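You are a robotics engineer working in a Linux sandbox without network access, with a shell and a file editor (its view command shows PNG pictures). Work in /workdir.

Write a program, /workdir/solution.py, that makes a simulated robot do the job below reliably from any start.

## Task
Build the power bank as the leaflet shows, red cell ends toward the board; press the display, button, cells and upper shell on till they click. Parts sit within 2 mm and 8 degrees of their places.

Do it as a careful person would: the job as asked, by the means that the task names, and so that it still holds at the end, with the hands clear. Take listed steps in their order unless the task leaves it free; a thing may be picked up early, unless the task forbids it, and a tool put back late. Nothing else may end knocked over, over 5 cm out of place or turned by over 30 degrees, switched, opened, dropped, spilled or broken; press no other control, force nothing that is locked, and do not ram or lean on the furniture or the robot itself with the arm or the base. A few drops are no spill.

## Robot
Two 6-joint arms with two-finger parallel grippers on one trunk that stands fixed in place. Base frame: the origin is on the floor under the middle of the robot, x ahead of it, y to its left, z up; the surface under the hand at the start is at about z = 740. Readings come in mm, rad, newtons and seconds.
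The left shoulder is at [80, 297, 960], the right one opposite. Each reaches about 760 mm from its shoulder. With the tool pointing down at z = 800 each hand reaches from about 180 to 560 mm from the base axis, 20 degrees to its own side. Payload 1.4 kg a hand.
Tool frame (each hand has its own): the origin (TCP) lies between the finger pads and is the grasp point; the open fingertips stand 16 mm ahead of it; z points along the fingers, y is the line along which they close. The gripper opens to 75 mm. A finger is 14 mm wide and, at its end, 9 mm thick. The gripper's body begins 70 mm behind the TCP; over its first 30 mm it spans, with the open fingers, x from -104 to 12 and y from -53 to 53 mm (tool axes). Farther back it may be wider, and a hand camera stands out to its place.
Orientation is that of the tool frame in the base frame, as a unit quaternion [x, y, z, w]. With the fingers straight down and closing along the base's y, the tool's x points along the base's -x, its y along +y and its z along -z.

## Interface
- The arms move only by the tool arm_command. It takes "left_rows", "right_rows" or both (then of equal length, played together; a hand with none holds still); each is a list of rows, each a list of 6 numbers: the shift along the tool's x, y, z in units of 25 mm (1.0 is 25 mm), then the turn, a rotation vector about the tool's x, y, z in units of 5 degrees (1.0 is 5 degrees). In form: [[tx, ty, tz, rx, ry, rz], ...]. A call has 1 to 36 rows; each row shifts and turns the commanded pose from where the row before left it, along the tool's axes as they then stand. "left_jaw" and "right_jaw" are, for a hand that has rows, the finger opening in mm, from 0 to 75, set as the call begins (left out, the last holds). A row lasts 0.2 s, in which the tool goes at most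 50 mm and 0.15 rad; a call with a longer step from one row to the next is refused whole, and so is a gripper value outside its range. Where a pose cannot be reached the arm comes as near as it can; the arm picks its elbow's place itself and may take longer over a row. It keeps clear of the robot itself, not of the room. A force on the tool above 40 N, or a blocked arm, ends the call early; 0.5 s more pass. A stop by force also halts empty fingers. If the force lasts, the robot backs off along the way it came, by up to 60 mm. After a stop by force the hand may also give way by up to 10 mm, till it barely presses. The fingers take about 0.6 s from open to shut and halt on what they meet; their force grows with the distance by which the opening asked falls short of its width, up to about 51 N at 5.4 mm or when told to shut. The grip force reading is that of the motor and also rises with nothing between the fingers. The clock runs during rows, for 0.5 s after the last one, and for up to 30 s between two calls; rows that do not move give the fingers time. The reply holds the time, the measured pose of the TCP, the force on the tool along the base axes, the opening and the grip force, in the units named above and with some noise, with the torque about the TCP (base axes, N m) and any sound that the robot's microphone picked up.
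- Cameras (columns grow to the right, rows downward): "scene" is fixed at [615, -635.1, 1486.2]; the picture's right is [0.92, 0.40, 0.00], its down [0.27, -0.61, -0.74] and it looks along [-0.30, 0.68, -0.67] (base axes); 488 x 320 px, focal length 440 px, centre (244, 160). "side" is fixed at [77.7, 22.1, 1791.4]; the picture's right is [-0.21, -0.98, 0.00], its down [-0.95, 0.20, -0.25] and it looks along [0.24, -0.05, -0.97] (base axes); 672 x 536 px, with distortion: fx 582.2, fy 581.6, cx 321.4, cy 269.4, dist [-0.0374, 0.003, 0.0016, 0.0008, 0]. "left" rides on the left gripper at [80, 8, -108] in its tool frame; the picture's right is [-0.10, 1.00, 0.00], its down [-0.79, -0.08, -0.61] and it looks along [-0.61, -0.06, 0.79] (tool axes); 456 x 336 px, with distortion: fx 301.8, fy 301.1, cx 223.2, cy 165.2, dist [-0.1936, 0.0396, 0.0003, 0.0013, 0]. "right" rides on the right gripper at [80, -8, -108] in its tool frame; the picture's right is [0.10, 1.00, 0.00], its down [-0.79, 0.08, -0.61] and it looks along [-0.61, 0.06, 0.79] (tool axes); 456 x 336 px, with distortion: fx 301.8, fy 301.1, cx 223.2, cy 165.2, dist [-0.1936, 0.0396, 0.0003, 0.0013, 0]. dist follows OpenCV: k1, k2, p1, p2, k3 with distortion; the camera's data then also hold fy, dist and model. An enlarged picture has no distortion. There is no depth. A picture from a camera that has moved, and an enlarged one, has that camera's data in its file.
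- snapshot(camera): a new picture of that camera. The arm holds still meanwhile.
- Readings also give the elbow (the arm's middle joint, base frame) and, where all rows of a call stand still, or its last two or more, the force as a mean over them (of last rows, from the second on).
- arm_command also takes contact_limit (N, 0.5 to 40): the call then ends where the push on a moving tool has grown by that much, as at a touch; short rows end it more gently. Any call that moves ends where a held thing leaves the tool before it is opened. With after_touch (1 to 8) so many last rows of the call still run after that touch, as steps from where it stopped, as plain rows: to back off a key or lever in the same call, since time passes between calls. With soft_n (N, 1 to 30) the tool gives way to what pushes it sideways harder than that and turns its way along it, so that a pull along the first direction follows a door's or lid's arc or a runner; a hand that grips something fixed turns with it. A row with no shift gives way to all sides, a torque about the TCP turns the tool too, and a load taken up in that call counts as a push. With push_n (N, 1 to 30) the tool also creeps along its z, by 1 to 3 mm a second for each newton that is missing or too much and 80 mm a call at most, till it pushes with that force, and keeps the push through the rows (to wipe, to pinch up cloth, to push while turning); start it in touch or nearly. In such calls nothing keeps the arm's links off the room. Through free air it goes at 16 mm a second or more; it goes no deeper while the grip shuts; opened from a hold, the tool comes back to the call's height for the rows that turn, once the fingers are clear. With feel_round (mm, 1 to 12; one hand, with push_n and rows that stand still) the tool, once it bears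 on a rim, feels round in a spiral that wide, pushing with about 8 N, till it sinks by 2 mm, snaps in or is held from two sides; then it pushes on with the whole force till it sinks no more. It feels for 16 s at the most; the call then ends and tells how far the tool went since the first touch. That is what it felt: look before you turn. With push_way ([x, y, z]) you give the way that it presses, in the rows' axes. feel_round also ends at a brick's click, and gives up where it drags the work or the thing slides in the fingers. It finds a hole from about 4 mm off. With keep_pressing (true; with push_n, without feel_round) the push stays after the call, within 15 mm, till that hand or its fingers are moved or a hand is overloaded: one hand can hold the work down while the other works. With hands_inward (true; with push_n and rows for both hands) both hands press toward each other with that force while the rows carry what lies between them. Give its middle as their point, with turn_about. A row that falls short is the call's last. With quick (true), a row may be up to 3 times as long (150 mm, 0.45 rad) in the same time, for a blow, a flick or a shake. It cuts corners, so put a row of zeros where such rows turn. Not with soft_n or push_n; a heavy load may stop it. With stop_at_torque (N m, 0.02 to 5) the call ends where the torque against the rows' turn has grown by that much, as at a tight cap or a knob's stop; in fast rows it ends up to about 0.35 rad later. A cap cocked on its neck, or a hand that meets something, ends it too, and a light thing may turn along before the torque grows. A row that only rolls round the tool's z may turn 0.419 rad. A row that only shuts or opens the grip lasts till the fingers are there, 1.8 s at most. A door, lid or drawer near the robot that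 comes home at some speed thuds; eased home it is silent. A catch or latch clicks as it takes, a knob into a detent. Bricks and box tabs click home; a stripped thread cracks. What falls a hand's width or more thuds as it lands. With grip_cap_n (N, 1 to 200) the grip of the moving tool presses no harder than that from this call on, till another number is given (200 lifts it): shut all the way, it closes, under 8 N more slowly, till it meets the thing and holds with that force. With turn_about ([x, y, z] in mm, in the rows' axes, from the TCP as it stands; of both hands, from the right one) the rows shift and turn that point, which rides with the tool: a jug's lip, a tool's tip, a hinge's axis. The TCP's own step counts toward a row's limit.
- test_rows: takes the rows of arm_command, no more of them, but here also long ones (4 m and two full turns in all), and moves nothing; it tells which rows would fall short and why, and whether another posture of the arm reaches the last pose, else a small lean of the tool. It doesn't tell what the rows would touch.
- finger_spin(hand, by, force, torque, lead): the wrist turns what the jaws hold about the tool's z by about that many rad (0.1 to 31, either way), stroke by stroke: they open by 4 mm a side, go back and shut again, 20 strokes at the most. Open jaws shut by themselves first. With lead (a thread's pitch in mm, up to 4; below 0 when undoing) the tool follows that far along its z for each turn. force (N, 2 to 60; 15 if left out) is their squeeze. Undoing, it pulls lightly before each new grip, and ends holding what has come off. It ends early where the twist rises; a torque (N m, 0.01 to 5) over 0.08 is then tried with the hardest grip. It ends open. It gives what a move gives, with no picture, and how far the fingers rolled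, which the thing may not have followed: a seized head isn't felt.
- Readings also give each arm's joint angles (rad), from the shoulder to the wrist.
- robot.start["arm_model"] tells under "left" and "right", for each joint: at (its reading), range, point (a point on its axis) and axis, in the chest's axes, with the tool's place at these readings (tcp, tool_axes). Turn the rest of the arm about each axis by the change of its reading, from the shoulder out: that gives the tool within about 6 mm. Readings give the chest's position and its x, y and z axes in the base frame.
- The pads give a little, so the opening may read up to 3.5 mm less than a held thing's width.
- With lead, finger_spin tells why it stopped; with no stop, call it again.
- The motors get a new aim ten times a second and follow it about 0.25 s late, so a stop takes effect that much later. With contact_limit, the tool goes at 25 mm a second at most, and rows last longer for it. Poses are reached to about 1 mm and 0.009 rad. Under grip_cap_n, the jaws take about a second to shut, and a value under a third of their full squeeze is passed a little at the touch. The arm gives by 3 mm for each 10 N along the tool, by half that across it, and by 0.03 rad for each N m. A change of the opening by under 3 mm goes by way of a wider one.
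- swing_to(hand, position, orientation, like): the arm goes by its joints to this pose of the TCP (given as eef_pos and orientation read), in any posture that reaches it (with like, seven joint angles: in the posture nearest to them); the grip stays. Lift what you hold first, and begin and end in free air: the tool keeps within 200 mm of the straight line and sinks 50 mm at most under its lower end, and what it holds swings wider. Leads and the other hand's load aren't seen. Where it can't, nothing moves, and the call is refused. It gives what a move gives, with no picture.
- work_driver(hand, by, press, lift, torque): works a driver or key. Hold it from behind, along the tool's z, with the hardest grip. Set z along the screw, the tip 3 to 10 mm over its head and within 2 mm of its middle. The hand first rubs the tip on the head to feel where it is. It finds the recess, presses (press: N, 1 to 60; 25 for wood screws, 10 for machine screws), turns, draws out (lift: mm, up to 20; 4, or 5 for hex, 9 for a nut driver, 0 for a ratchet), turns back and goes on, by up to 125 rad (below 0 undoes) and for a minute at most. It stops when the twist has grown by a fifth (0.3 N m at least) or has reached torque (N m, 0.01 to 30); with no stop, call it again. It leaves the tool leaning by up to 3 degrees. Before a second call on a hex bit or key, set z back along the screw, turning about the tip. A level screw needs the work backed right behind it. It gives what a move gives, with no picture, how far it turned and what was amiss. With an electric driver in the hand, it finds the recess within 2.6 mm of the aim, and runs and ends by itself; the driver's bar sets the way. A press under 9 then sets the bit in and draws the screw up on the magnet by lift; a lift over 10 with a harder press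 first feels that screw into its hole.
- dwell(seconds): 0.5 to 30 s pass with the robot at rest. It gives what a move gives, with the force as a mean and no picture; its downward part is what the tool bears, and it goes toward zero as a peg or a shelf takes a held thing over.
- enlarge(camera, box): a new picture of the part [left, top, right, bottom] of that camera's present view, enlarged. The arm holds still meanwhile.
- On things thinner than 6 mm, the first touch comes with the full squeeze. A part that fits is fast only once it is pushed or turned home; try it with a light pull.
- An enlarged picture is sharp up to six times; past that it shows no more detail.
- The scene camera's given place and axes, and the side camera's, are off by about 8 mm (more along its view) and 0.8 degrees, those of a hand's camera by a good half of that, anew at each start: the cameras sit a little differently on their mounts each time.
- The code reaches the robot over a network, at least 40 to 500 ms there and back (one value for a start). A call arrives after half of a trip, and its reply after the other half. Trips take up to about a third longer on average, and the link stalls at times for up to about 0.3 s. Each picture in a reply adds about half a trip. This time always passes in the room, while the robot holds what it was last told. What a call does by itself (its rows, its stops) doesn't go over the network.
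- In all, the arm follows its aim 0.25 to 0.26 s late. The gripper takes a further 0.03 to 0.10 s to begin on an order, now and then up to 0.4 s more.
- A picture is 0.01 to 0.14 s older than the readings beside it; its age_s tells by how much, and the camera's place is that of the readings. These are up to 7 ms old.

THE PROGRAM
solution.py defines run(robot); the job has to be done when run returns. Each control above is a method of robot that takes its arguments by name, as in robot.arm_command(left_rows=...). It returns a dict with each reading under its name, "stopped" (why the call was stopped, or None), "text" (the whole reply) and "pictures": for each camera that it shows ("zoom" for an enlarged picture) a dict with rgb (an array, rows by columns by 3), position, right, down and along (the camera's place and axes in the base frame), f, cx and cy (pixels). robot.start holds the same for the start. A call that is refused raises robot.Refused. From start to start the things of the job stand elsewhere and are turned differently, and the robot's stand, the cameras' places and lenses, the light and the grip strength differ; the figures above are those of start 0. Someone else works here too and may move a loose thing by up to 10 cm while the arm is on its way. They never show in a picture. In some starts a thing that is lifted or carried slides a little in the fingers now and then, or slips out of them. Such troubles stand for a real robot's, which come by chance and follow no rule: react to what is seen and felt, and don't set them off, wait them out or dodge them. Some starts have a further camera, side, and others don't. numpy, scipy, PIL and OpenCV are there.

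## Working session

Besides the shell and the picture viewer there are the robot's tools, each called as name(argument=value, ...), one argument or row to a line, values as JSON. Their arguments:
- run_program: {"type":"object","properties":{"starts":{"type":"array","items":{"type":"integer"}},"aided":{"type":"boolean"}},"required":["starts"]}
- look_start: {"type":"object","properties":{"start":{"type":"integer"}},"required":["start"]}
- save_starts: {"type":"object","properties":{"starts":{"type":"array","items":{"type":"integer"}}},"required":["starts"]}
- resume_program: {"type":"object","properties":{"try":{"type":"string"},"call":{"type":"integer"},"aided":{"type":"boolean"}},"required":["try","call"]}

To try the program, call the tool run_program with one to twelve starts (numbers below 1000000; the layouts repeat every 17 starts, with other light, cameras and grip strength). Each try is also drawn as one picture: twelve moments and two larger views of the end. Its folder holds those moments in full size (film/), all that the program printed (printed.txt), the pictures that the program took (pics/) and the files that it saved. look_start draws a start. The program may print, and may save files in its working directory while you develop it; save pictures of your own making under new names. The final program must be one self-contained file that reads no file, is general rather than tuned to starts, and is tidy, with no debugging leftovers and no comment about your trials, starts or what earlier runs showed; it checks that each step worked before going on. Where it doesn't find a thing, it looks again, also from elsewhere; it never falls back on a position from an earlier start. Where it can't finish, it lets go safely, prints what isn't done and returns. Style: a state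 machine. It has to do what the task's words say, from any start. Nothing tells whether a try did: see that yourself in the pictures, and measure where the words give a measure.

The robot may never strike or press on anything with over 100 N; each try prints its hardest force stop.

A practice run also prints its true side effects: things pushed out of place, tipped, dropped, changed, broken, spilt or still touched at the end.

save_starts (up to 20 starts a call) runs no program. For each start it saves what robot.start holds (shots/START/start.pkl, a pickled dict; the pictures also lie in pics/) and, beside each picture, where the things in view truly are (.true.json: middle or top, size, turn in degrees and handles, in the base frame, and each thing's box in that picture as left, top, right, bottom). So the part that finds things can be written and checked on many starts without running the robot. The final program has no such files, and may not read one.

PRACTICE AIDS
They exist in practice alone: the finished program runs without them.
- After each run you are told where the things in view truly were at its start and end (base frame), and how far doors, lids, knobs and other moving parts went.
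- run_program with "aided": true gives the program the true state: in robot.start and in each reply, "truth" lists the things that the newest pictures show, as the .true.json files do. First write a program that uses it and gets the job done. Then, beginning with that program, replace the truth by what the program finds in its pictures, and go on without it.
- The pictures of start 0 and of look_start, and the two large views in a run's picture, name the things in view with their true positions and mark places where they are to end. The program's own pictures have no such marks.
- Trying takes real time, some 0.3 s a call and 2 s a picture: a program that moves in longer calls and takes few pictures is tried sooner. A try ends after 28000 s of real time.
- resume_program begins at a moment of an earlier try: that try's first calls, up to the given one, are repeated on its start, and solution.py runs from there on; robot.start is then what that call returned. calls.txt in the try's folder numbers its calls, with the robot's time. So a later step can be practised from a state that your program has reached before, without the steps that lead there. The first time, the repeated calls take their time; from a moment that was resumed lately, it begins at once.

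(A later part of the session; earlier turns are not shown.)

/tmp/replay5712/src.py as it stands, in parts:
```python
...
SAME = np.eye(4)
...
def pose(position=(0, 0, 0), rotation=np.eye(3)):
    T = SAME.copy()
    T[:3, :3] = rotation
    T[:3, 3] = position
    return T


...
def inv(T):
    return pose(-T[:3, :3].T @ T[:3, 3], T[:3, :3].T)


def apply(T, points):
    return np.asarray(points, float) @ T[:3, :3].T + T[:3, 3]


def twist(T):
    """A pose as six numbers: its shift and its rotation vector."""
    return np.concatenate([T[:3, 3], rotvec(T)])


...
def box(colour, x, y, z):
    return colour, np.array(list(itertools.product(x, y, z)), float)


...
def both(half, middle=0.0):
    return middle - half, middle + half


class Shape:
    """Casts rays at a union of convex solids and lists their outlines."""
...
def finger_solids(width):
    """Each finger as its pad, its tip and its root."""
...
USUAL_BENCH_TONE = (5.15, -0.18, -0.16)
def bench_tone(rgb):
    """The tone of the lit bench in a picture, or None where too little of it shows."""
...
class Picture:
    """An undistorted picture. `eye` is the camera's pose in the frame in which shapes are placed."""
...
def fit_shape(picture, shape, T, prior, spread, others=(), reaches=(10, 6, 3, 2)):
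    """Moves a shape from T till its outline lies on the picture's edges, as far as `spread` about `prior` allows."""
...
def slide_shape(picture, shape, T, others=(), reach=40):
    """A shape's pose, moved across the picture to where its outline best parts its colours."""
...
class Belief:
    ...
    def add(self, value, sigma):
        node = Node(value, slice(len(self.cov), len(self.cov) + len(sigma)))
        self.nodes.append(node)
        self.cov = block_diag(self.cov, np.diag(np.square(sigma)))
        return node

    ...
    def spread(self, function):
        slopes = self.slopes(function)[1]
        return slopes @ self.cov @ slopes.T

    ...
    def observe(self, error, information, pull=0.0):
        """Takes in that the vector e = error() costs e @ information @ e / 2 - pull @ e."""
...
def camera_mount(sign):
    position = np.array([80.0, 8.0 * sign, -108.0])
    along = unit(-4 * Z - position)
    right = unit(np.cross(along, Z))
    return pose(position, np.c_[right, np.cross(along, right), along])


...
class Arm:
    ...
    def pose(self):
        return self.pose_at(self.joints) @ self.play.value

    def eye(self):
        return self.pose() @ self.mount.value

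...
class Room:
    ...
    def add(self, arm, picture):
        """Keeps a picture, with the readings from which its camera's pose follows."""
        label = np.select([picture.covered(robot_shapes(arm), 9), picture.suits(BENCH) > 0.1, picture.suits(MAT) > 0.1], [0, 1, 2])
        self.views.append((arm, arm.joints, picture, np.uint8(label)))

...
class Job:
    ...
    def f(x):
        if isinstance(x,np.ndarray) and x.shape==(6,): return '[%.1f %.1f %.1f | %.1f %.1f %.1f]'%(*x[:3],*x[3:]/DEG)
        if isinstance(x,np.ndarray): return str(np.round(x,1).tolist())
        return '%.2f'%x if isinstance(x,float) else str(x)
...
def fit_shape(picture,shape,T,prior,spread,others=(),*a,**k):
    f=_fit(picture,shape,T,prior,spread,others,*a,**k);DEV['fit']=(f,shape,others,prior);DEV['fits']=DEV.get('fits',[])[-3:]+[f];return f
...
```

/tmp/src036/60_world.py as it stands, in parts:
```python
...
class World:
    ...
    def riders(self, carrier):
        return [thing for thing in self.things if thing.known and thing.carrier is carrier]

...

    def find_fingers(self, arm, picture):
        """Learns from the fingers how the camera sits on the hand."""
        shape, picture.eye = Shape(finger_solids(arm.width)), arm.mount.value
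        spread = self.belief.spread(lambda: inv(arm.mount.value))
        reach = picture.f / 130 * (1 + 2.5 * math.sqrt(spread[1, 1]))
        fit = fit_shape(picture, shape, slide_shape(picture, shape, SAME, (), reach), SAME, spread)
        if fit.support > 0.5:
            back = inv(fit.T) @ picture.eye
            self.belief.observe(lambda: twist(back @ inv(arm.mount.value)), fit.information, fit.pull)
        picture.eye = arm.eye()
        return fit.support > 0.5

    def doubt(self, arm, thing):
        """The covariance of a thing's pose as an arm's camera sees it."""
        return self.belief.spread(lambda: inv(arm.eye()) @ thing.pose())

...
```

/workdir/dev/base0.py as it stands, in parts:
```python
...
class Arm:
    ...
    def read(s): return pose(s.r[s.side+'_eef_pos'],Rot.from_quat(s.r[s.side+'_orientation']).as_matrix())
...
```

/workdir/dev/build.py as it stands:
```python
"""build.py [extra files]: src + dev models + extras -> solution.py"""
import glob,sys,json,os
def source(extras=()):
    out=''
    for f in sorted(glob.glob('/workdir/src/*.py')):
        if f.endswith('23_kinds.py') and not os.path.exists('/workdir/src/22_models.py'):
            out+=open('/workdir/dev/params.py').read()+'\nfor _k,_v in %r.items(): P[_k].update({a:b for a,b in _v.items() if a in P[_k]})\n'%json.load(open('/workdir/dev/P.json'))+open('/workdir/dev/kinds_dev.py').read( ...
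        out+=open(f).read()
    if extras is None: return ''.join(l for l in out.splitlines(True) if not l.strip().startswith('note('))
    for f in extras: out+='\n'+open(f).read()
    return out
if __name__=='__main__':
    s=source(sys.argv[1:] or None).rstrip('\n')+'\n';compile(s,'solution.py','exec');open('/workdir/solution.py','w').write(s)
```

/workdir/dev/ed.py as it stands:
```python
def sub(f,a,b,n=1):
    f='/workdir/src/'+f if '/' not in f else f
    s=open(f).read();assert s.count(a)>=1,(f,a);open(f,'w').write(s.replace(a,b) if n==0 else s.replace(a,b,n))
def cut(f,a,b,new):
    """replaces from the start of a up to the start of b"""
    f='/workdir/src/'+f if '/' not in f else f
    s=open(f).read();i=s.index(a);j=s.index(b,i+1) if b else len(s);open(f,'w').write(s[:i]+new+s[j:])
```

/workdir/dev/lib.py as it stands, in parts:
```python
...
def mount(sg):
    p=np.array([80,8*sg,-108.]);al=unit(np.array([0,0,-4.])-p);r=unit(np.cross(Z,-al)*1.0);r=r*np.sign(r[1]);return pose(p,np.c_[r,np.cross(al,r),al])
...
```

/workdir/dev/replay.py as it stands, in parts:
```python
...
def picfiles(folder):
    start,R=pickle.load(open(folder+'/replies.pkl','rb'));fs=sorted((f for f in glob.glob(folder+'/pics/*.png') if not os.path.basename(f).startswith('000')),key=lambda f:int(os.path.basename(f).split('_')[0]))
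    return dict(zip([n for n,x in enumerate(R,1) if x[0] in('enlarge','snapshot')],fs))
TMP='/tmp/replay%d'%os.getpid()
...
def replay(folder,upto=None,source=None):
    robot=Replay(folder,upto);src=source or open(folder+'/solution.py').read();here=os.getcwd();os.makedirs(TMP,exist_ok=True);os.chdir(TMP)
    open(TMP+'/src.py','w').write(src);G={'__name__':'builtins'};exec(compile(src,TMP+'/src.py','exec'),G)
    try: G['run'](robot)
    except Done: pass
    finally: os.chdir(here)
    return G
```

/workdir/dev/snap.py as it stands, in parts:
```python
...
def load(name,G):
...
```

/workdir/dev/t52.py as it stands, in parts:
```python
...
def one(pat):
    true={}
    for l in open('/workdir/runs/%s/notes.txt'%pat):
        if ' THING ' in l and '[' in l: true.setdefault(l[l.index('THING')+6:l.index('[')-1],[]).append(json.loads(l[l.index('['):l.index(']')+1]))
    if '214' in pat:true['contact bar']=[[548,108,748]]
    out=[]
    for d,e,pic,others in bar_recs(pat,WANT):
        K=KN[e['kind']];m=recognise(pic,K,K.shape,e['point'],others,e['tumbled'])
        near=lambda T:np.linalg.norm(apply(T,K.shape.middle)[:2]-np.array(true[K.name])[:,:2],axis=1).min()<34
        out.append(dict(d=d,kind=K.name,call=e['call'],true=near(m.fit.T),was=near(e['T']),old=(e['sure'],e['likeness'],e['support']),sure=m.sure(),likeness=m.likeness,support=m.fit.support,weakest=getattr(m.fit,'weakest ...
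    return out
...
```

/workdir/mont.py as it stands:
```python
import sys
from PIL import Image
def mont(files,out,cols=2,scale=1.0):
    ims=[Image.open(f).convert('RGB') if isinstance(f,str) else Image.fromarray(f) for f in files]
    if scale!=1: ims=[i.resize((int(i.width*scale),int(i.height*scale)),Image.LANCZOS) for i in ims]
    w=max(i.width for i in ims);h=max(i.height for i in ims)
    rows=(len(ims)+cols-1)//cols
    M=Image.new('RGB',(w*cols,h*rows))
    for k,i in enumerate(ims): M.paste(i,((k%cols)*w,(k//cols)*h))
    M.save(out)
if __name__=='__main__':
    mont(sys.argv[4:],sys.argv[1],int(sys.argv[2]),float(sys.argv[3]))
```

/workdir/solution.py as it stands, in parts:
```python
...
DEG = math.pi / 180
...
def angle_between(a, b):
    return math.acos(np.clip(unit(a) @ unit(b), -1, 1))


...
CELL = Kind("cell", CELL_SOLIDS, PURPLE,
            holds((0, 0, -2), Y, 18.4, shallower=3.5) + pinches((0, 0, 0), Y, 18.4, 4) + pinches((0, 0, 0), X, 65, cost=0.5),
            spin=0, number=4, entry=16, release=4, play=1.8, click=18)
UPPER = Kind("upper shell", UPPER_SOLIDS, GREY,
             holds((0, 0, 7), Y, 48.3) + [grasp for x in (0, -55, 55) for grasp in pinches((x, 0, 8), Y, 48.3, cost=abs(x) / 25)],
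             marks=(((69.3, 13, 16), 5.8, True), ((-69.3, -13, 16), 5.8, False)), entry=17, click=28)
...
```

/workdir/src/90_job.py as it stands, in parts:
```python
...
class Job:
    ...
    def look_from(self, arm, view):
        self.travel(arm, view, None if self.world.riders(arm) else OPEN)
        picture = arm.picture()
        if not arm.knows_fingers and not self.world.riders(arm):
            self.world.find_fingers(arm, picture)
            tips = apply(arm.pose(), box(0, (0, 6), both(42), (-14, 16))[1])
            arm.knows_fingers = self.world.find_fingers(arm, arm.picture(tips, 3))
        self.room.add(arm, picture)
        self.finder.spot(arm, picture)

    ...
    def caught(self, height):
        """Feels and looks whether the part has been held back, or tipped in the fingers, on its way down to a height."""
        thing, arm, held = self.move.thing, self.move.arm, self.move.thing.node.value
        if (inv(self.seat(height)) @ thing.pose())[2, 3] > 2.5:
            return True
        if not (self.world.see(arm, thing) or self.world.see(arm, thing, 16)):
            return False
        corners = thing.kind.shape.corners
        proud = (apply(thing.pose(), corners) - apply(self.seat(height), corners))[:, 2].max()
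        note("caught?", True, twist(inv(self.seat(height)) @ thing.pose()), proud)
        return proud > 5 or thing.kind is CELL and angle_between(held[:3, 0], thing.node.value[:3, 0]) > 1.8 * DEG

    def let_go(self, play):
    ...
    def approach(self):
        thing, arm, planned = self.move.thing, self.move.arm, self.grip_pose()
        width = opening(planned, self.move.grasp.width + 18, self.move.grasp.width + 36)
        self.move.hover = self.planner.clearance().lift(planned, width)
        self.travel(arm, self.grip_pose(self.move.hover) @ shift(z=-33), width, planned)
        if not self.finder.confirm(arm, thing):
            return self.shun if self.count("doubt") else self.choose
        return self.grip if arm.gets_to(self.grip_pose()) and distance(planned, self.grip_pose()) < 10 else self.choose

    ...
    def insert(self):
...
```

View /workdir/tmp/a.png

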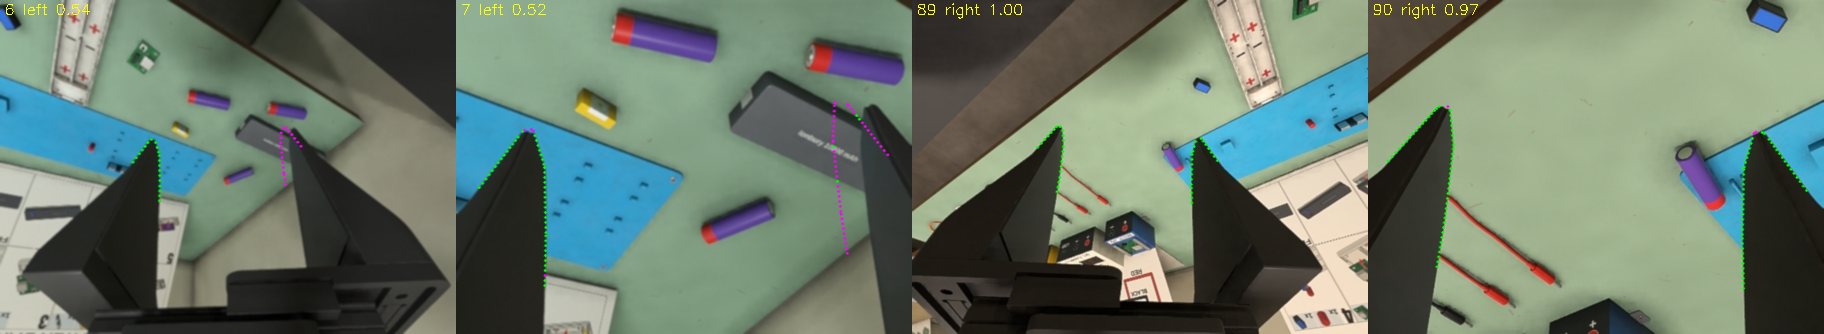

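```bash
cd /workdir; rm -f tmp/*; cat > dev/t55.py <<'E'
"""finger fits from the nominal mount in the first wide pictures of many runs"""
exec(open('/workdir/dev/lib.py').read())
from replay import picfiles
from multiprocessing import Pool
def one(d):
    start,R=pickle.load(open(d+'/replies.pkl','rb'));fs=picfiles(d);out=[];bal={}
    for side,sg in (('left',1),('right',-1)):
        calls=[n for n,x in enumerate(R[:130],1) if x[0]=='enlarge' and x[1]['camera']==side and x[1]['box']==[0,0,456,336] and R[n-2][0]=='swing_to'][:4]
        for n in calls:
            data=dict(R[n-1][2]['pictures']['zoom'],rgb=np.array(Image.open(fs[n]).convert('RGB')))
            if bal.get(side) is None: bal[side]=bench_tone(data['rgb'])
            M=camera_mount(sg);pic=Picture(data,USUAL_BENCH_TONE if bal[side] is None else bal[side],M);shape=Shape(finger_solids(75.0))
            b=Belief();node=b.add(M,[3.5,3.5,5,.005,.005,.005]);spread=b.spread(lambda:inv(node.value));reach=pic.f/130*(1+2.5*math.sqrt(spread[1,1]))
            old=fit_shape(pic,shape,slide_shape(pic,shape,SAME,(),reach),SAME,spread)
            new=max((fit_shape(pic,shape,slide_shape(pic,shape,pose(k*math.sqrt(M[:3,2]@spread[:3,:3]@M[:3,2])*M[:3,2]),(),reach),SAME,spread) for k in (0,-1,1,-2,2)),key=lambda f:f.support)
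            out.append((d[-12:],side,n,old.support,new.support,twist(inv(M)@inv(old.T)@M)[:3],twist(inv(M)@inv(new.T)@M)[:3]))
    return out
if __name__=='__main__':
    ds=[d for d in sorted(glob.glob('/workdir/runs/03[2-9]*')) if os.path.exists(d+'/replies.pkl') and os.path.exists(d+'/pics') and '033' not in d]
    R=[r for o in Pool(2).map(one,ds,1) for r in o]
    print(len(R),'old',np.percentile([r[3] for r in R],[0,2,5,10,25,50]),'new',np.percentile([r[4] for r in R],[0,2,5,10,25,50]))
    E=[]
    for r in R:
        med=np.median([q[6] for q in R if q[:2]==r[:2]],0);E.append((r[4],np.abs(r[6]-med).max()))
        if r[3]<.8 or r[4]<.85 or E[-1][1]>2: print(r[:3],'%.2f %.2f'%r[3:5],r[5],r[6],med)
    print(np.std([r[6] for r in R],0),np.abs([r[6] for r in R]).max(0))
E
time OMP_NUM_THREADS=1 python3 dev/t55.py
```

```text
341 old [0.27 0.48 0.5  0.56 0.8  0.92] new [0.41 0.51 0.56 0.66 0.83 0.93]
('032_start183', 'left', 6) 0.82 0.82 [3.36 3.44 4.78] [3.36 3.44 4.78] [3.36 3.37 4.76]
('032_start183', 'left', 38) 0.53 0.54 [3.41 3.39 4.57] [3.42 3.38 4.56] [3.36 3.37 4.76]
('032_start187', 'left', 75) 0.84 0.84 [ 2.07  0.56 -5.48] [ 2.09  0.62 -5.56] [ 2.08  0.69 -5.66]
('032_start187', 'right', 110) 0.76 0.80 [-0.38  1.18 -0.05] [-0.38  1.18 -0.04] [-0.35  1.19 -0.06]
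('032_start188', 'right', 99) 0.85 0.85 [-0.46 -0.29  3.73] [-0.46 -0.29  3.73] [-0.47 -0.29  3.78]
('032_start191', 'left', 6) 0.51 0.53 [ 2.05 -1.16  3.05] [ 2.49 -0.95  1.29] [ 0.54 -1.86  8.76]
('032_start191', 'left', 36) 0.67 0.67 [ 0.54 -1.85  8.77] [ 0.54 -1.85  8.77] [ 0.54 -1.86  8.76]
('032_start191', 'left', 50) 0.78 0.78 [ 0.55 -1.87  8.74] [ 0.55 -1.87  8.74] [ 0.54 -1.86  8.76]
('032_start191', 'left', 67) 0.74 0.75 [ 0.54 -1.97  8.78] [ 0.54 -1.99  8.77] [ 0.54 -1.86  8.76]
('032_start192', 'left', 6) 0.74 0.81 [-5.23  0.95 -4.65] [-5.22  0.97 -4.68] [-5.2   1.07 -4.85]
('032_start192', 'left', 19) 0.53 0.56 [-5.39  0.76 -3.71] [-5.4   0.81 -3.74] [-5.2   1.07 -4.85]
('032_start192', 'left', 63) 0.75 0.75 [-5.14  1.21 -5.21] [-5.14  1.21 -5.21] [-5.2   1.07 -4.85]
('032_start193', 'left', 6) 0.49 0.54 [-4.73  2.28  4.01] [-3.87  2.78  0.11] [-4.76  2.38  4.07]
('032_start193', 'right', 68) 0.69 0.69 [-2.64  2.83  8.35] [-2.64  2.83  8.35] [-2.64  2.72  8.44]
('032_start194', 'left', 6) 0.50 0.54 [1.86 0.14 1.11] [1.86 0.13 1.11] [1.84 0.1  1.08]
('032_start194', 'left', 34) 0.65 0.66 [ 1.78 -0.05  1.33] [ 1.78 -0.04  1.31] [1.84 0.1  1.08]
('032_start194', 'left', 57) 0.76 0.76 [1.84 0.11 1.04] [1.84 0.11 1.04] [1.84 0.1  1.08]
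('032_start194', 'left', 75) 0.67 0.68 [1.84 0.08 1.01] [1.83 0.1  1.03] [1.84 0.1  1.08]
('032_start194', 'right', 120) 0.84 0.84 [-0.1   3.5  10.84] [-0.1   3.5  10.83] [-0.08  3.42 10.97]
('032_start195', 'left', 46) 0.82 0.85 [-0.4   2.11 -4.51] [-0.39  2.09 -4.51] [-0.42  2.2  -4.58]
('032_start195', 'left', 55) 0.75 0.75 [-0.41  1.81 -4.2 ] [-0.41  1.81 -4.2 ] [-0.42  2.2  -4.58]
('032_start197', 'left', 6) 0.82 0.82 [-3.08 -1.67 -0.77] [-3.08 -1.67 -0.77] [-3.08 -1.69 -0.73]
('032_start197', 'left', 28) 0.85 0.85 [-3.08 -1.71 -0.75] [-3.08 -1.71 -0.75] [-3.08 -1.69 -0.73]
('032_start198', 'left', 6) 0.71 0.71 [ 0.88 -3.59 -7.33] [ 0.88 -3.59 -7.33] [ 0.16 -3.85 -4.46]
('032_start198', 'left', 34) 0.47 0.47 [-0.56 -4.   -1.55] [-0.56 -4.   -1.55] [ 0.16 -3.85 -4.46]
('032_start198', 'left', 46) 0.95 0.95 [ 0.91 -3.69 -7.46] [ 0.91 -3.69 -7.46] [ 0.16 -3.85 -4.46]
('032_start198', 'left', 56) 0.51 0.51 [-0.57 -4.02 -1.6 ] [-0.57 -4.02 -1.6 ] [ 0.16 -3.85 -4.46]
('032_start202', 'left', 6) 0.57 0.58 [-0.98 -4.9  -9.5 ] [-0.98 -4.9  -9.48] [-0.91 -5.18 -9.61]
('032_start202', 'left', 60) 0.81 0.81 [-0.91 -5.25 -9.55] [-0.91 -5.25 -9.55] [-0.91 -5.18 -9.61]
('032_start202', 'right', 74) 0.61 0.61 [-2.63 -0.31 -1.75] [-2.63 -0.31 -1.75] [-2.68 -0.2  -1.94]
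('032_start202', 'right', 97) 0.80 0.82 [-2.68 -0.09 -1.97] [-2.69 -0.17 -1.92] [-2.68 -0.2  -1.94]
('034_start132', 'left', 6) 0.80 0.80 [-2.46 -2.44  5.55] [-2.46 -2.44  5.55] [-2.45 -2.46  5.37]
('034_start132', 'left', 37) 0.65 0.69 [-2.45 -2.33  5.18] [-2.45 -2.34  5.19] [-2.45 -2.46  5.37]
('034_start132', 'left', 54) 0.82 0.84 [-2.46 -2.49  5.39] [-2.46 -2.48  5.37] [-2.45 -2.46  5.37]
('034_start132', 'left', 69) 0.81 0.84 [-2.45 -2.5   5.37] [-2.45 -2.49  5.37] [-2.45 -2.46  5.37]
('034_start149', 'left', 6) 0.80 0.80 [-0.94  4.51  4.94] [-0.94  4.51  4.94] [-0.91  4.52  4.83]
('034_start149', 'left', 33) 0.56 0.56 [-0.87  4.57  4.68] [-0.85  4.59  4.62] [-0.91  4.52  4.83]
('034_start149', 'left', 51) 0.82 0.82 [-0.9   4.48  4.81] [-0.9   4.48  4.81] [-0.91  4.52  4.83]
('034_start149', 'left', 65) 0.80 0.80 [-0.91  4.52  4.85] [-0.91  4.52  4.85] [-0.91  4.52  4.83]
('034_start183', 'left', 36) 0.54 0.57 [3.42 3.37 4.55] [3.41 3.37 4.57] [3.35 3.36 4.67]
('034_start183', 'right', 110) 0.84 0.84 [ 3.29 -2.58 -1.53] [ 3.29 -2.58 -1.53] [ 3.29 -2.6  -1.59]
('035_start149', 'left', 6) 0.80 0.80 [-0.94  4.51  4.94] [-0.94  4.51  4.94] [-0.91  4.53  4.82]
('035_start149', 'left', 37) 0.67 0.68 [-0.88  4.61  4.72] [-0.88  4.61  4.72] [-0.91  4.53  4.82]
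('035_start149', 'left', 57) 0.77 0.77 [-0.9   4.48  4.81] [-0.9   4.48  4.81] [-0.91  4.53  4.82]
('/035_start16', 'left', 6) 0.69 0.70 [-5.45 -3.32 -4.68] [-5.45 -3.27 -4.72] [-6.4  -3.86  0.05]
('/035_start16', 'right', 88) 0.82 0.82 [ 2.98  2.56 -0.04] [ 2.98  2.56 -0.04] [ 2.97  2.56 -0.04]
('035_start183', 'left', 38) 0.53 0.57 [3.48 3.39 4.38] [3.47 3.42 4.38] [3.35 3.38 4.66]
('035_start200', 'left', 35) 0.49 0.50 [-4.47 -0.29 -2.27] [-4.47 -0.23 -2.35] [-3.67 -0.15 -6.18]
('035_start200', 'left', 57) 0.83 0.83 [-3.67 -0.12 -6.22] [-3.67 -0.12 -6.22] [-3.67 -0.15 -6.18]
('035_start200', 'left', 73) 0.79 0.85 [-3.68 -0.18 -6.16] [-3.68 -0.18 -6.16] [-3.67 -0.15 -6.18]
('036_start203', 'right', 85) 0.80 0.80 [2.35 0.79 2.91] [2.35 0.79 2.91] [2.34 0.79 2.98]
('036_start204', 'right', 84) 0.49 0.96 [-2.89  1.44  4.66] [-0.81  0.39 12.4 ] [-0.8   0.44 12.37]
('036_start204', 'right', 100) 0.47 0.96 [1.78 2.26 2.31] [-0.8   0.46 12.34] [-0.8   0.44 12.37]
('036_start204', 'right', 107) 0.46 0.74 [1.75 2.15 2.6 ] [-0.8   0.53 12.21] [-0.8   0.44 12.37]
('036_start205', 'left', 57) 0.78 0.78 [-2.68 -2.37  2.38] [-2.68 -2.37  2.38] [-2.7  -2.42  2.36]
('036_start205', 'right', 93) 0.78 0.78 [-0.76 -1.32 -3.43] [-0.76 -1.32 -3.43] [-0.74 -1.27 -3.58]
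('036_start206', 'left', 59) 0.84 0.84 [-2.53 -0.68 -7.  ] [-2.53 -0.72 -6.96] [-2.54 -0.73 -6.91]
('036_start206', 'right', 109) 0.77 0.77 [ 0.23 -2.48  1.1 ] [ 0.23 -2.48  1.1 ] [ 0.23 -2.5   1.16]
('036_start207', 'left', 6) 0.57 0.80 [8.18 1.29 4.28] [ 5.43  0.14 13.36] [ 5.39 -0.03 13.55]
('036_start207', 'left', 46) 0.49 0.89 [7.62 1.19 6.05] [ 5.36 -0.03 13.61] [ 5.39 -0.03 13.55]
('036_start207', 'left', 61) 0.49 0.93 [2.38 1.55 1.46] [ 5.37 -0.26 13.86] [ 5.39 -0.03 13.55]
('036_start207', 'right', 101) 0.83 0.83 [-3.62 -1.23  2.61] [-3.62 -1.23  2.61] [-3.61 -1.22  2.62]
('036_start208', 'left', 6) 0.51 0.53 [-1.2   4.09  1.37] [-1.2   4.08  1.4 ] [-1.46  4.01  2.36]
('036_start208', 'left', 28) 0.68 0.68 [-1.45  3.96  2.36] [-1.45  3.96  2.36] [-1.46  4.01  2.36]
('036_start208', 'left', 41) 0.82 0.82 [-1.47  4.01  2.42] [-1.47  4.01  2.42] [-1.46  4.01  2.36]
('036_start208', 'left', 54) 0.68 0.70 [-1.47  4.    2.38] [-1.47  4.02  2.36] [-1.46  4.01  2.36]
('036_start209', 'left', 6) 0.49 0.60 [3.6  3.03 3.58] [ 1.08  1.85 12.77] [ 0.99  1.74 13.1 ]
('036_start209', 'left', 40) 0.52 0.52 [3.66 2.97 3.42] [3.66 2.97 3.42] [ 0.99  1.74 13.1 ]
('036_start209', 'left', 66) 0.54 0.84 [3.71 2.97 3.35] [ 0.89  1.62 13.6 ] [ 0.99  1.74 13.1 ]
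('036_start209', 'left', 84) 0.27 0.72 [-2.06  3.38  2.77] [ 0.91  1.64 13.44] [ 0.99  1.74 13.1 ]
('036_start210', 'left', 6) 0.62 0.62 [ 1.58  2.52 -3.65] [ 1.58  2.52 -3.65] [ 1.57  2.54 -3.65]
('036_start210', 'right', 78) 0.71 0.71 [-0.46  0.82  1.6 ] [-0.46  0.82  1.6 ] [-0.49  0.9   1.48]
('036_start210', 'right', 101) 0.82 0.84 [-0.5   0.91  1.45] [-0.5   0.9   1.45] [-0.49  0.9   1.48]
('036_start211', 'left', 6) 0.39 0.41 [1.59 0.92 1.18] [1.59 0.91 1.17] [0.79 0.39 4.33]
('036_start211', 'left', 28) 0.49 0.62 [1.38 0.63 2.12] [0.88 0.45 3.95] [0.79 0.39 4.33]
('036_start211', 'left', 42) 0.79 0.79 [0.62 0.23 5.06] [0.62 0.23 5.06] [0.79 0.39 4.33]
('036_start211', 'left', 51) 0.54 0.57 [ 1.88  0.96 -0.03] [0.69 0.34 4.7 ] [0.79 0.39 4.33]
('036_start213', 'left', 6) 0.80 0.80 [ 3.93 -2.12  2.79] [ 3.93 -2.12  2.79] [ 3.94 -2.29  2.99]
('036_start213', 'left', 44) 0.77 0.79 [ 3.96 -2.28  2.97] [ 3.95 -2.29  2.98] [ 3.94 -2.29  2.99]
('036_start217', 'left', 6) 0.81 0.83 [-1.88 -2.39 -6.35] [-1.88 -2.41 -6.35] [-1.96 -2.4  -6.06]
('036_start217', 'left', 32) 0.49 0.51 [-2.81 -2.41 -2.22] [-2.83 -2.53 -2.01] [-1.96 -2.4  -6.06]
('036_start217', 'left', 52) 0.71 0.71 [-1.93 -2.4  -6.23] [-1.93 -2.4  -6.23] [-1.96 -2.4  -6.06]
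('036_start217', 'left', 67) 0.60 0.60 [-2.   -2.4  -5.89] [-2.   -2.4  -5.89] [-1.96 -2.4  -6.06]
('037_start214', 'left', 6) 0.54 0.76 [ 3.67  1.01 -0.28] [ 1.08 -0.21  9.44] [ 1.02 -0.5   9.87]
('037_start215', 'left', 6) 0.37 0.60 [1.18 3.12 2.09] [-1.27  1.8  11.73] [-0.02  2.38  6.94]
('037_start215', 'left', 37) 0.44 0.46 [1.22 2.98 2.15] [1.23 2.97 2.14] [-0.02  2.38  6.94]
('037_start215', 'left', 61) 0.50 0.86 [0.94 2.74 3.37] [-1.32  1.78 11.98] [-0.02  2.38  6.94]
('037_start215', 'left', 79) 0.51 0.51 [1.27 3.03 1.86] [1.27 3.03 1.86] [-0.02  2.38  6.94]
('037_start216', 'left', 6) 0.56 0.56 [1.82 2.07 1.15] [1.82 2.07 1.15] [1.81 2.03 1.19]
('037_start216', 'left', 43) 0.53 0.53 [1.81 2.04 1.22] [1.81 2.04 1.22] [1.81 2.03 1.19]
('037_start216', 'left', 76) 0.79 0.79 [1.79 2.02 1.15] [1.79 2.02 1.15] [1.81 2.03 1.19]
('037_start219', 'left', 6) 0.60 0.62 [ 2.01  0.93 -1.36] [ 2.01  0.9  -1.35] [ 2.02  0.89 -1.37]
('037_start219', 'left', 64) 0.81 0.83 [ 2.02  0.89 -1.41] [ 2.02  0.89 -1.39] [ 2.02  0.89 -1.37]
('037_start219', 'right', 77) 0.56 0.59 [-0.67  3.41  0.05] [-0.69  3.37  0.07] [-0.65  3.27  0.23]
('037_start220', 'left', 6) 0.83 0.83 [-1.66  0.15  4.55] [-1.66  0.15  4.55] [-1.72  0.13  4.88]
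('037_start220', 'left', 49) 0.72 0.73 [-1.42  0.45  3.43] [-1.4   0.36  3.47] [-1.72  0.13  4.88]
('037_start220', 'right', 89) 0.82 0.84 [-0.83 -1.55  6.78] [-0.83 -1.55  6.79] [-0.8  -1.6   6.93]
('037_start221', 'right', 87) 0.79 0.79 [ 1.17 -1.24  4.62] [ 1.17 -1.24  4.62] [ 1.17 -1.26  4.68]
('037_start222', 'right', 111) 0.84 0.84 [-1.33 -3.14  0.85] [-1.33 -3.14  0.85] [-1.31 -3.13  0.79]
('037_start223', 'left', 67) 0.76 0.76 [ 0.62  3.05 -2.74] [ 0.62  3.05 -2.74] [ 0.62  3.06 -2.73]
('037_start224', 'left', 6) 0.78 0.89 [-1.28  3.05 -5.09] [-1.29  2.96 -4.97] [-1.29  2.95 -4.92]
('037_start224', 'left', 54) 0.74 0.74 [-1.33  2.54 -4.73] [-1.33  2.54 -4.73] [-1.29  2.95 -4.92]
('037_start225', 'left', 6) 0.48 0.48 [ 0.21  0.57 -0.24] [ 0.21  0.57 -0.24] [ 2.5   1.64 -9.69]
('037_start225', 'left', 42) 0.64 0.64 [ 2.5   1.72 -9.76] [ 2.5   1.72 -9.76] [ 2.5   1.64 -9.69]
('037_start225', 'left', 58) 0.76 0.76 [ 2.55  1.68 -9.93] [ 2.55  1.68 -9.93] [ 2.5   1.64 -9.69]
('037_start225', 'left', 70) 0.78 0.78 [ 2.49  1.6  -9.61] [ 2.49  1.6  -9.61] [ 2.5   1.64 -9.69]
('037_start228', 'left', 6) 0.49 0.49 [ 3.47 -2.52  2.13] [ 3.47 -2.52  2.13] [ 3.45 -2.7   2.11]
('037_start228', 'left', 32) 0.62 0.64 [ 3.39 -2.8   2.31] [ 3.39 -2.81  2.33] [ 3.45 -2.7   2.11]
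('037_start228', 'left', 59) 0.55 0.57 [ 3.49 -2.73  1.93] [ 3.46 -2.7   2.03] [ 3.45 -2.7   2.11]
('037_start228', 'right', 100) 0.78 0.78 [-1.21 -3.04 -5.64] [-1.21 -3.04 -5.64] [-1.23 -3.07 -5.63]
[2.48 2.47 5.03] [ 6.42  5.42 13.86]
real	0m38.312s
user	0m48.495s
sys	0m0.849s
```

```bash
cd /workdir; sed -e "s/calls=\[n for n,x in enumerate(R\[:130\],1) if .*/calls=[n+1 for n,x in enumerate(R[:130],1) if x[0]=='enlarge' and x[1]['camera']==side and x[1]['box']==[0,0,456,336] and R[n-2][0]=='swing_to' and R[n][0]=='enlarge' and 180<R[n][1]['box'][2]-R[n][1]['box'][0]<260 and abs(R[n][1]['box'][2]+R[n][1]['box'][0]-450)<70][:4]/" -e "s/if r\[3\]<.8 or r\[4\]<.85 or E\[-1\]\[1\]>2/if r[3]<.62 or r[4]<.68 or E[-1][1]>2/" dev/t55.py > dev/t56.py; time OMP_NUM_THREADS=1 python3 dev/t56.py
```

```text
97 old [0.35 0.42 0.45 0.47 0.52 0.84] new [0.49 0.53 0.58 0.62 0.76 0.89]
('032_start186', 'left', 7) 0.47 0.85 [-0.13  1.4  -0.09] [  2.23   2.62 -10.32] [  2.23   2.62 -10.32]
('032_start191', 'left', 7) 0.44 0.69 [ 2.2  -0.68  1.56] [ 0.48 -1.6   8.47] [ 0.48 -1.6   8.47]
('032_start193', 'left', 7) 0.59 0.59 [-4.86  2.47  3.88] [-4.86  2.47  3.88] [-4.86  2.47  3.88]
('032_start193', 'right', 69) 0.49 0.65 [-4.58  4.02  1.53] [-2.77  2.95  8.17] [-2.77  2.95  8.17]
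('032_start194', 'left', 7) 0.66 0.68 [1.73 0.07 0.89] [1.73 0.07 0.89] [1.73 0.07 0.89]
('032_start194', 'right', 89) 0.49 0.98 [0.86 3.82 7.28] [-0.22  3.22 11.01] [-0.22  3.22 11.01]
('032_start195', 'right', 67) 0.48 0.98 [-5.37 -3.76  5.37] [-4.54 -4.1   8.12] [-4.54 -4.1   8.12]
('032_start198', 'left', 7) 0.42 0.74 [-0.61 -4.06 -2.01] [ 0.79 -3.45 -7.95] [ 0.79 -3.45 -7.95]
('032_start202', 'left', 7) 0.43 0.53 [-2.24 -5.26 -5.6 ] [ -1.12  -4.83 -10.37] [ -1.12  -4.83 -10.37]
('032_start202', 'right', 75) 0.65 0.65 [-2.76 -0.   -2.43] [-2.76 -0.   -2.43] [-2.76 -0.   -2.43]
('/035_start16', 'left', 7) 0.63 0.63 [-6.56 -3.45 -0.53] [-6.56 -3.45 -0.53] [-6.56 -3.45 -0.53]
('035_start200', 'left', 7) 0.41 0.90 [-4.61 -0.24 -3.12] [-3.76 -0.05 -6.82] [-3.76 -0.05 -6.82]
('036_start204', 'right', 85) 0.45 0.95 [1.1  2.15 4.03] [-0.87  0.45 12.21] [-0.89  0.44 12.22]
('036_start204', 'right', 93) 0.48 0.98 [1.01 2.05 4.53] [-0.92  0.43 12.24] [-0.89  0.44 12.22]
('036_start207', 'left', 7) 0.49 0.82 [8.93 1.97 1.35] [ 5.22 -0.07 13.59] [ 5.2  -0.13 13.61]
('036_start207', 'left', 32) 0.51 0.96 [6.58 0.85 8.96] [ 5.18 -0.19 13.63] [ 5.2  -0.13 13.61]
('036_start208', 'left', 7) 0.51 0.51 [-1.6   4.23  2.04] [-1.6   4.23  2.04] [-1.61  4.22  2.09]
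('036_start208', 'left', 29) 0.63 0.63 [-1.62  4.2   2.13] [-1.62  4.2   2.13] [-1.61  4.22  2.09]
('036_start209', 'left', 7) 0.46 0.69 [2.62 2.95 6.28] [ 0.76  1.85 13.21] [ 0.76  1.85 13.21]
('036_start209', 'left', 41) 0.48 0.49 [2.64 2.91 6.34] [2.65 2.93 6.2 ] [ 0.76  1.85 13.21]
('036_start209', 'left', 67) 0.50 0.81 [2.92 3.05 5.18] [ 0.73  1.71 13.35] [ 0.76  1.85 13.21]
('036_start210', 'left', 7) 0.61 0.61 [ 1.4   2.73 -4.21] [ 1.4   2.73 -4.21] [ 1.4   2.73 -4.21]
('036_start211', 'left', 7) 0.68 0.68 [0.55 0.28 4.75] [0.55 0.28 4.75] [0.47 0.18 4.85]
('037_start214', 'left', 7) 0.52 0.72 [ 4.23  1.81 -3.35] [ 0.82 -0.17  9.38] [ 0.82 -0.17  9.38]
('037_start214', 'right', 90) 0.50 0.97 [2.09 1.83 3.23] [3.13 0.66 8.38] [3.13 0.66 8.38]
('037_start215', 'left', 7) 0.35 0.61 [0.36 3.07 4.19] [-1.52  1.82 11.8 ] [-1.51  1.82 11.8 ]
('037_start215', 'left', 38) 0.48 0.62 [0.09 2.77 5.64] [-1.51  1.83 11.78] [-1.51  1.82 11.8 ]
('037_start215', 'left', 62) 0.49 0.89 [0.52 3.01 3.91] [-1.44  1.7  11.88] [-1.51  1.82 11.8 ]
('037_start219', 'left', 7) 0.55 0.55 [ 1.85  1.   -1.73] [ 1.85  1.   -1.73] [ 1.85  1.   -1.73]
('037_start219', 'right', 78) 0.59 0.59 [-0.79  3.44 -0.11] [-0.79  3.44 -0.11] [-0.79  3.44 -0.11]
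('037_start220', 'right', 65) 0.50 0.95 [-2.16 -0.67  2.07] [-1.19 -1.4   6.58] [-1.19 -1.4   6.58]
('037_start223', 'right', 84) 0.47 0.94 [2.78 4.39 0.9 ] [4.27 3.04 7.78] [4.27 3.04 7.78]
('037_start225', 'left', 7) 0.47 0.73 [ 0.56  0.95 -3.16] [  2.39   1.92 -10.64] [  2.39   1.92 -10.63]
('037_start225', 'left', 43) 0.49 0.60 [ 0.75  1.07 -4.15] [  2.39   1.92 -10.62] [  2.39   1.92 -10.63]
('037_start228', 'left', 7) 0.53 0.53 [ 3.36 -2.6   1.97] [ 3.36 -2.6   1.97] [ 3.36 -2.6   1.97]
[2.51 2.49 5.93] [ 6.56  5.12 13.63]
real	0m16.976s
user	0m22.870s
sys	0m0.581s
```

```bash
cd /workdir; python3 - <<'E'
exec(open('/workdir/dev/ed.py').read())
cut('60_world.py','    def find_fingers(','    def doubt(','''    def find_fingers(self, arm):
        """Learns from the empty fingers how the camera sits on the hand, once both of them show clearly."""
        if arm.knows_fingers or self.riders(arm):
            return
        picture = arm.picture(apply(arm.pose(), box(0, (0, 6), both(42), (-14, 16))[1]), 3)
        shape, picture.eye = Shape(finger_solids(arm.width)), arm.mount.value
        spread = self.belief.spread(lambda: inv(arm.mount.value))
        starts = (slide_shape(picture, shape, pose(mm * picture.eye[:3, 2]), (), picture.f / 13) for mm in range(-10, 16, 5))
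        fit = max((fit_shape(picture, shape, T, SAME, spread) for T in starts), key=lambda fit: fit.support)
        if fit.support > 0.65:
            back, arm.knows_fingers = inv(fit.T) @ picture.eye, True
            self.belief.observe(lambda: twist(back @ inv(arm.mount.value)), fit.information, fit.pull)

''')
cut('90_job.py','''        if not arm.knows_fingers and not''','''        self.room.add(''','''        self.world.find_fingers(arm)
        picture.eye = arm.eye()
''')
sub('90_job.py','''width, planned)
        if not self.finder.confirm''','''width, planned)
        self.world.find_fingers(arm)
        if not self.finder.confirm''')
sub('60_world.py','range(-10, 16, 5)','range(-15, 16, 5)')
E
cat dev/t9.py; python3 dev/t9.py 037_start228 800 808;python3 dev/t9.py 037_start228 886 895; python3 dev/t9.py 037_start228 981 987
```

```text
exec(open('dev/t8.py').read().split('for d in sorted')[0])
start,R=pickle.load(open('runs/%s/replies.pkl'%sys.argv[1],'rb'))
for c in range(int(sys.argv[2]),int(sys.argv[3])+1):
    n,k,r=R[c-1]
    if n=='arm_command':
        side='left' if 'left_rows' in k else 'right'
        rows=np.array(k[side+'_rows']);q,T=fk(r,side);print(c,len(rows),(rows[:,:3].sum(0)*25).round(1),k.get(side+'_jaw'),r['time_s'],(q*1000).round().astype(int),T[:3,3].round(1),r[side+'_force'],r[side+'_width'])
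801 28 [-0.6  0.6  1.5] None 1725.8 [-574  820 1395  621   25  164] [461.2  44.2 798.6] [-8.7, 5.5, -1.0] 48.4
803 13 [ 6.3 -0.4 21.1] None 1729.6 [-576  859 1403  567   26  164] [463.7  41.3 780.4] [-4.4, 2.2, -0.4] 48.4
804 7 [ 1.7 -0.1  5.4] None 1731.7 [-572  864 1405  562   26  164] [464.4  43.1 777.7] [-2.9, 2.1, 2.5] 48.4
805 6 [ 0.9 -0.1  2.8] None 1733.5 [-574  867 1405  559   28  164] [463.8  41.9 776.4] [-2.8, 1.5, 3.5] 48.4
806 5 [ 0.6 -0.   1.6] None 1735.2 [-574  867 1405  557   26  164] [464.4  41.9 776.5] [-1.2, 1.4, 2.3] 48.4
807 2 [ 6.7 -0.8  9.5] None 1736.2 [-574  871 1407  553   26  164] [464.   42.2 774.3] [-2.3, 2.2, 6.8] 48.4
808 2 [ 0.9 -0.1  2.9] None 1737.3 [-574  871 1407  553   26  164] [464.   42.2 774.3] [-3.5, 1.8, 8.4] 48.4
887 28 [-0.1 -1.   1.8] None 1911.9 [-569  843 1356  651   32  169] [463.9  44.2 797.4] [-10.5, 5.9, -0.2] 48.4
889 13 [ 5.7 -0.4 19.5] None 1916.5 [-571  876 1367  600   32  168] [465.9  41.7 780.8] [1.6, -1.8, 1.4] 48.4
890 7 [ 1.6 -0.1  5.3] None 1918.6 [-571  878 1382  578   32  168] [465.6  41.9 776.7] [-2.0, 1.0, 2.1] 48.4
891 5 [ 0.5 -0.   1.4] None 1920.2 [-571  876 1386  572   32  168] [466.   41.7 776.8] [-1.4, 0.7, 3.3] 48.4
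892 5 [ 0.5 -0.   1.4] None 1921.9 [-569  876 1386  571   32  168] [466.7  42.4 776.8] [-1.1, 0.3, 3.1] 48.4
893 5 [ 0.5 -0.   1.4] None 1923.5 [-569  876 1386  571   32  169] [466.7  42.4 776.8] [1.9, -1.2, 3.4] 48.4
894 2 [ 6.6 -0.8  9.6] None 1924.6 [-571  878 1388  567   32  168] [466.1  41.6 775.5] [2.8, -1.5, 8.3] 48.4
895 2 [ 0.9 -0.1  2.9] None 1925.7 [-569  878 1388  565   32  168] [467.   42.2 775.6] [2.7, -1.2, 9.3] 48.4
981 28 [ 2.1 -0.2  1.7] None 2103.5 [-567  841 1361  649   32  175] [463.9  45.7 797.1] [-4.3, 3.0, -0.8] 48.2
983 14 [ 6.3 -0.4 21.8] None 2107.7 [-569  873 1393  579   30  173] [463.8  44.9 776.2] [-6.5, 3.3, 0.4] 48.2
984 6 [ 1.1 -0.1  3.4] None 2109.7 [-569  874 1395  572   30  175] [464.5  44.5 775.4] [-1.2, 0.5, 1.2] 48.2
985 6 [ 0.9 -0.1  2.6] None 2111.6 [-571  874 1396  569   30  175] [464.3  43.5 775.2] [-0.5, -0.2, 1.3] 48.2
986 6 [ 0.8 -0.1  2.4] None 2113.4 [-569  878 1400  564   30  175] [464.   44.8 772.5] [-1.1, 1.4, 1.6] 48.2
987 1 [0. 0. 0.] None 2114.3 [-569  880 1400  564   30  175] [463.7  45.  771.6] [-2.6, 0.9, 3.1] 48.2
```

```bash
cd /workdir; python3 dev/s.py '03[267]*' > /tmp/all.txt; grep -c " D" /tmp/all.txt; grep -E " D.* D" /tmp/all.txt | cut -c1-170; echo; grep -E "uppe.* D" /tmp/all.txt | grep -vE "! P|! D" | cut -c1-170; python3 - <<'E'
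import re,numpy as np,collections
S=collections.defaultdict(list)
for l in open('/tmp/all.txt'):
    for m in re.finditer(r'D(-?\d+)\((-?[\d.]+),(-?[\d.]+)\)',l): S[l.split()[1]].append([float(x) for x in m.groups()])
for k,v in S.items():
    v=np.array(v);r=np.hypot(v[:,1],v[:,2]);print(k,len(v),np.percentile(r,[50,75,90,97]).round(1),(v[:,0]>=3).sum())
E
```

```text
349
402 cell L1 2: a2 g(-1,1,1) a6 D6(1.8,0.0) a2 D-0(-0.2,1.2) c-0 I=1.41 a6 ! F0 I=1.03 
472 cell R2 5: a3 g(-0,0,2) a3 D-0(1.6,-1.4) c7 a2 D0(1.7,-2.6) c1 I=0.70 a3 ! F1 I=0.87 
245 torc R4 7: a2 g(0,1,1) a6 D3(-2.0,-6.7) a3 D-0(-0.8,-2.0) c0 I=0.48 
260 boar L3 5: a3 g(-0,0,0) a4 D5(0.8,0.7) a2 D0(-1.2,-2.6) c1 I=0.70 
648 cell L3 5: a3 g(0,-1,1) a4 D0(-0.2,-1.9) c5 a2 D0(-3.2,-1.8) c0 I=1.64 a3 ! F-0 I=1.08 
228 boar R2 5: a2 g(1,-0,1) a2 D4(2.7,1.4) a4 D1(1.4,1.4) c1 I=0.39 
280 boar R1 2: a2 g(0,0,0) a3 D6(-3.2,1.5) a5 D-0(-1.0,0.1) c0 I=0.80 
444 cell R3 5: a1 g(-1,1,1) a3 D0(0.8,-1.2) c5 a2 D1(0.4,0.8) c3 a3 D0(-1.3,2.4) c1 I=1.02 a1 ! F-1 I=0.69 
376 butt R1 2: a2 g(1,2,5) a3 D6(-1.6,-0.5) P7 a2 D6(-1.1,-0.6) P6 a2 D6(-2.2,-0.3) P8 a2 D0(-0.5,2.2) P2 c1 I=0.67 a3 ! F0 I=0.25 
1215 uppe L3 5: a1 g(-1,-2,0) a4 D3(-2.4,-1.3) P4 ?low ?low a2 D2(-2.7,-1.7) P1 c4 I=7.13 
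409 cell R1 2: a2 g(-1,3,0) a5 D1(1.3,1.8) c4 a4 D-0(-0.3,0.8) c0 I=1.14 a1 ! F-0 I=1.53 
686 uppe L0 2: a1 g(-0,2,-0) a3 D4(-0.7,-0.0) P4 a5 D3(0.4,0.7) ! P0 I=1.63
463 cell L0 2: a2 g(-0,0,-0) a5 D1(0.7,-0.4) c8 a3 D0(2.5,-0.4) c0 I=0.84 a1 ! F-1 I=0.81 
370 butt R1 2: a2 g(2,-1,2) ?but a1 ?but a2 D4(-1.4,-1.0) P4 ?but a1 D0(-0.6,-0.2) ! P-1 I=0.19 
206 boar L1 2: a1 g(-1,-0,-0) a2 D3(-0.3,-3.0) a2 D0(0.7,1.1) c1 I=0.46 
383 cell L1 2: a2 g(0,-1,2) a2 D5(-0.6,0.8) a3 D1(-0.5,0.8) c1 I=1.28 a2 ! F1 I=0.68 
151 cont L2 5: a2 g(-1,-0,1) a10 D5(-4.4,1.2) a4 D-0(-0.5,1.0) c-0 I=0.58 

789 uppe L1 3: a3 g(-0,2,0) a5 D1(-1.4,-0.4) P1 c1 I=2.85 a2 F-2 I=3.65 a1 F-2 I=5.58 
570 uppe L1 2: a2 g(-0,5,1) a4 D3(-0.5,-2.5) P2 c3 I=5.08 a2 ! F-0 I=9.44
1215 uppe L3 5: a1 g(-1,-2,0) a4 D3(-2.4,-1.3) P4 ?low ?low a2 D2(-2.7,-1.7) P1 c4 I=7.13 
773 uppe L3 5: a1 g(0,1,-0) a6 D2(-3.9,-0.5) P1 c3 I=5.24 a8 F-1 I=9.96 
860 uppe L3 5: a2 g(-0,1,-1) a5 D1(-3.3,-1.0) P1 c4 I=7.73 
908 uppe L3 5: a1 g(-0,-0,0) a6 D1(-3.6,-1.1) P2 c5 I=7.46 
torc 38 [1.5 2.4 3.6 6.7] 1
cont 36 [1.1 1.6 1.9 2.4] 1
boar 38 [1.1 1.7 2.6 3. ] 4
disp 34 [1.5 1.8 2.6 2.9] 0
butt 38 [1.2 1.7 2.2 2.3] 4
cell 144 [1.3 1.9 2.4 3. ] 2
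uppe 41 [1.1 2.  2.7 3.7] 9
```

```bash
cd /workdir; python3 - <<'E'
exec(open('/workdir/dev/ed.py').read())
sub('90_job.py','''        return proud > 5 or thing.kind is CELL and angle_between(held[:3, 0], thing.node.value[:3, 0]) > 1.8 * DEG
''','''        tipped = thing.kind is CELL and angle_between(held[:3, 0], thing.node.value[:3, 0]) > 1.8 * DEG
        return tipped or proud > (2.5 if thing.kind is UPPER else 5)
''')
E
python3 dev/build.py dev/hooks.py; python3 - <<'E'
import sys;sys.path.insert(0,'/workdir/dev')
from replay import *
G=replay('/workdir/runs/037_start214',7,open('/workdir/solution.py').read())
print(open(TMP+'/notes.txt').read()[-600:])
E
```

```text
7 left offsets [0.0, 0.0, 0.0, 0.0, 0.0, 0.0] sag [0.0, 0.0, 0.0, 0.0] stand [0.0, 0.0, -2.0]
7 right offsets [0.0, 0.0, 0.0, 0.0, 0.0, 0.0] sag [0.0, 0.0, 0.0, 0.0] stand [0.0, 0.0, -2.0]
7 real time 0.38
```

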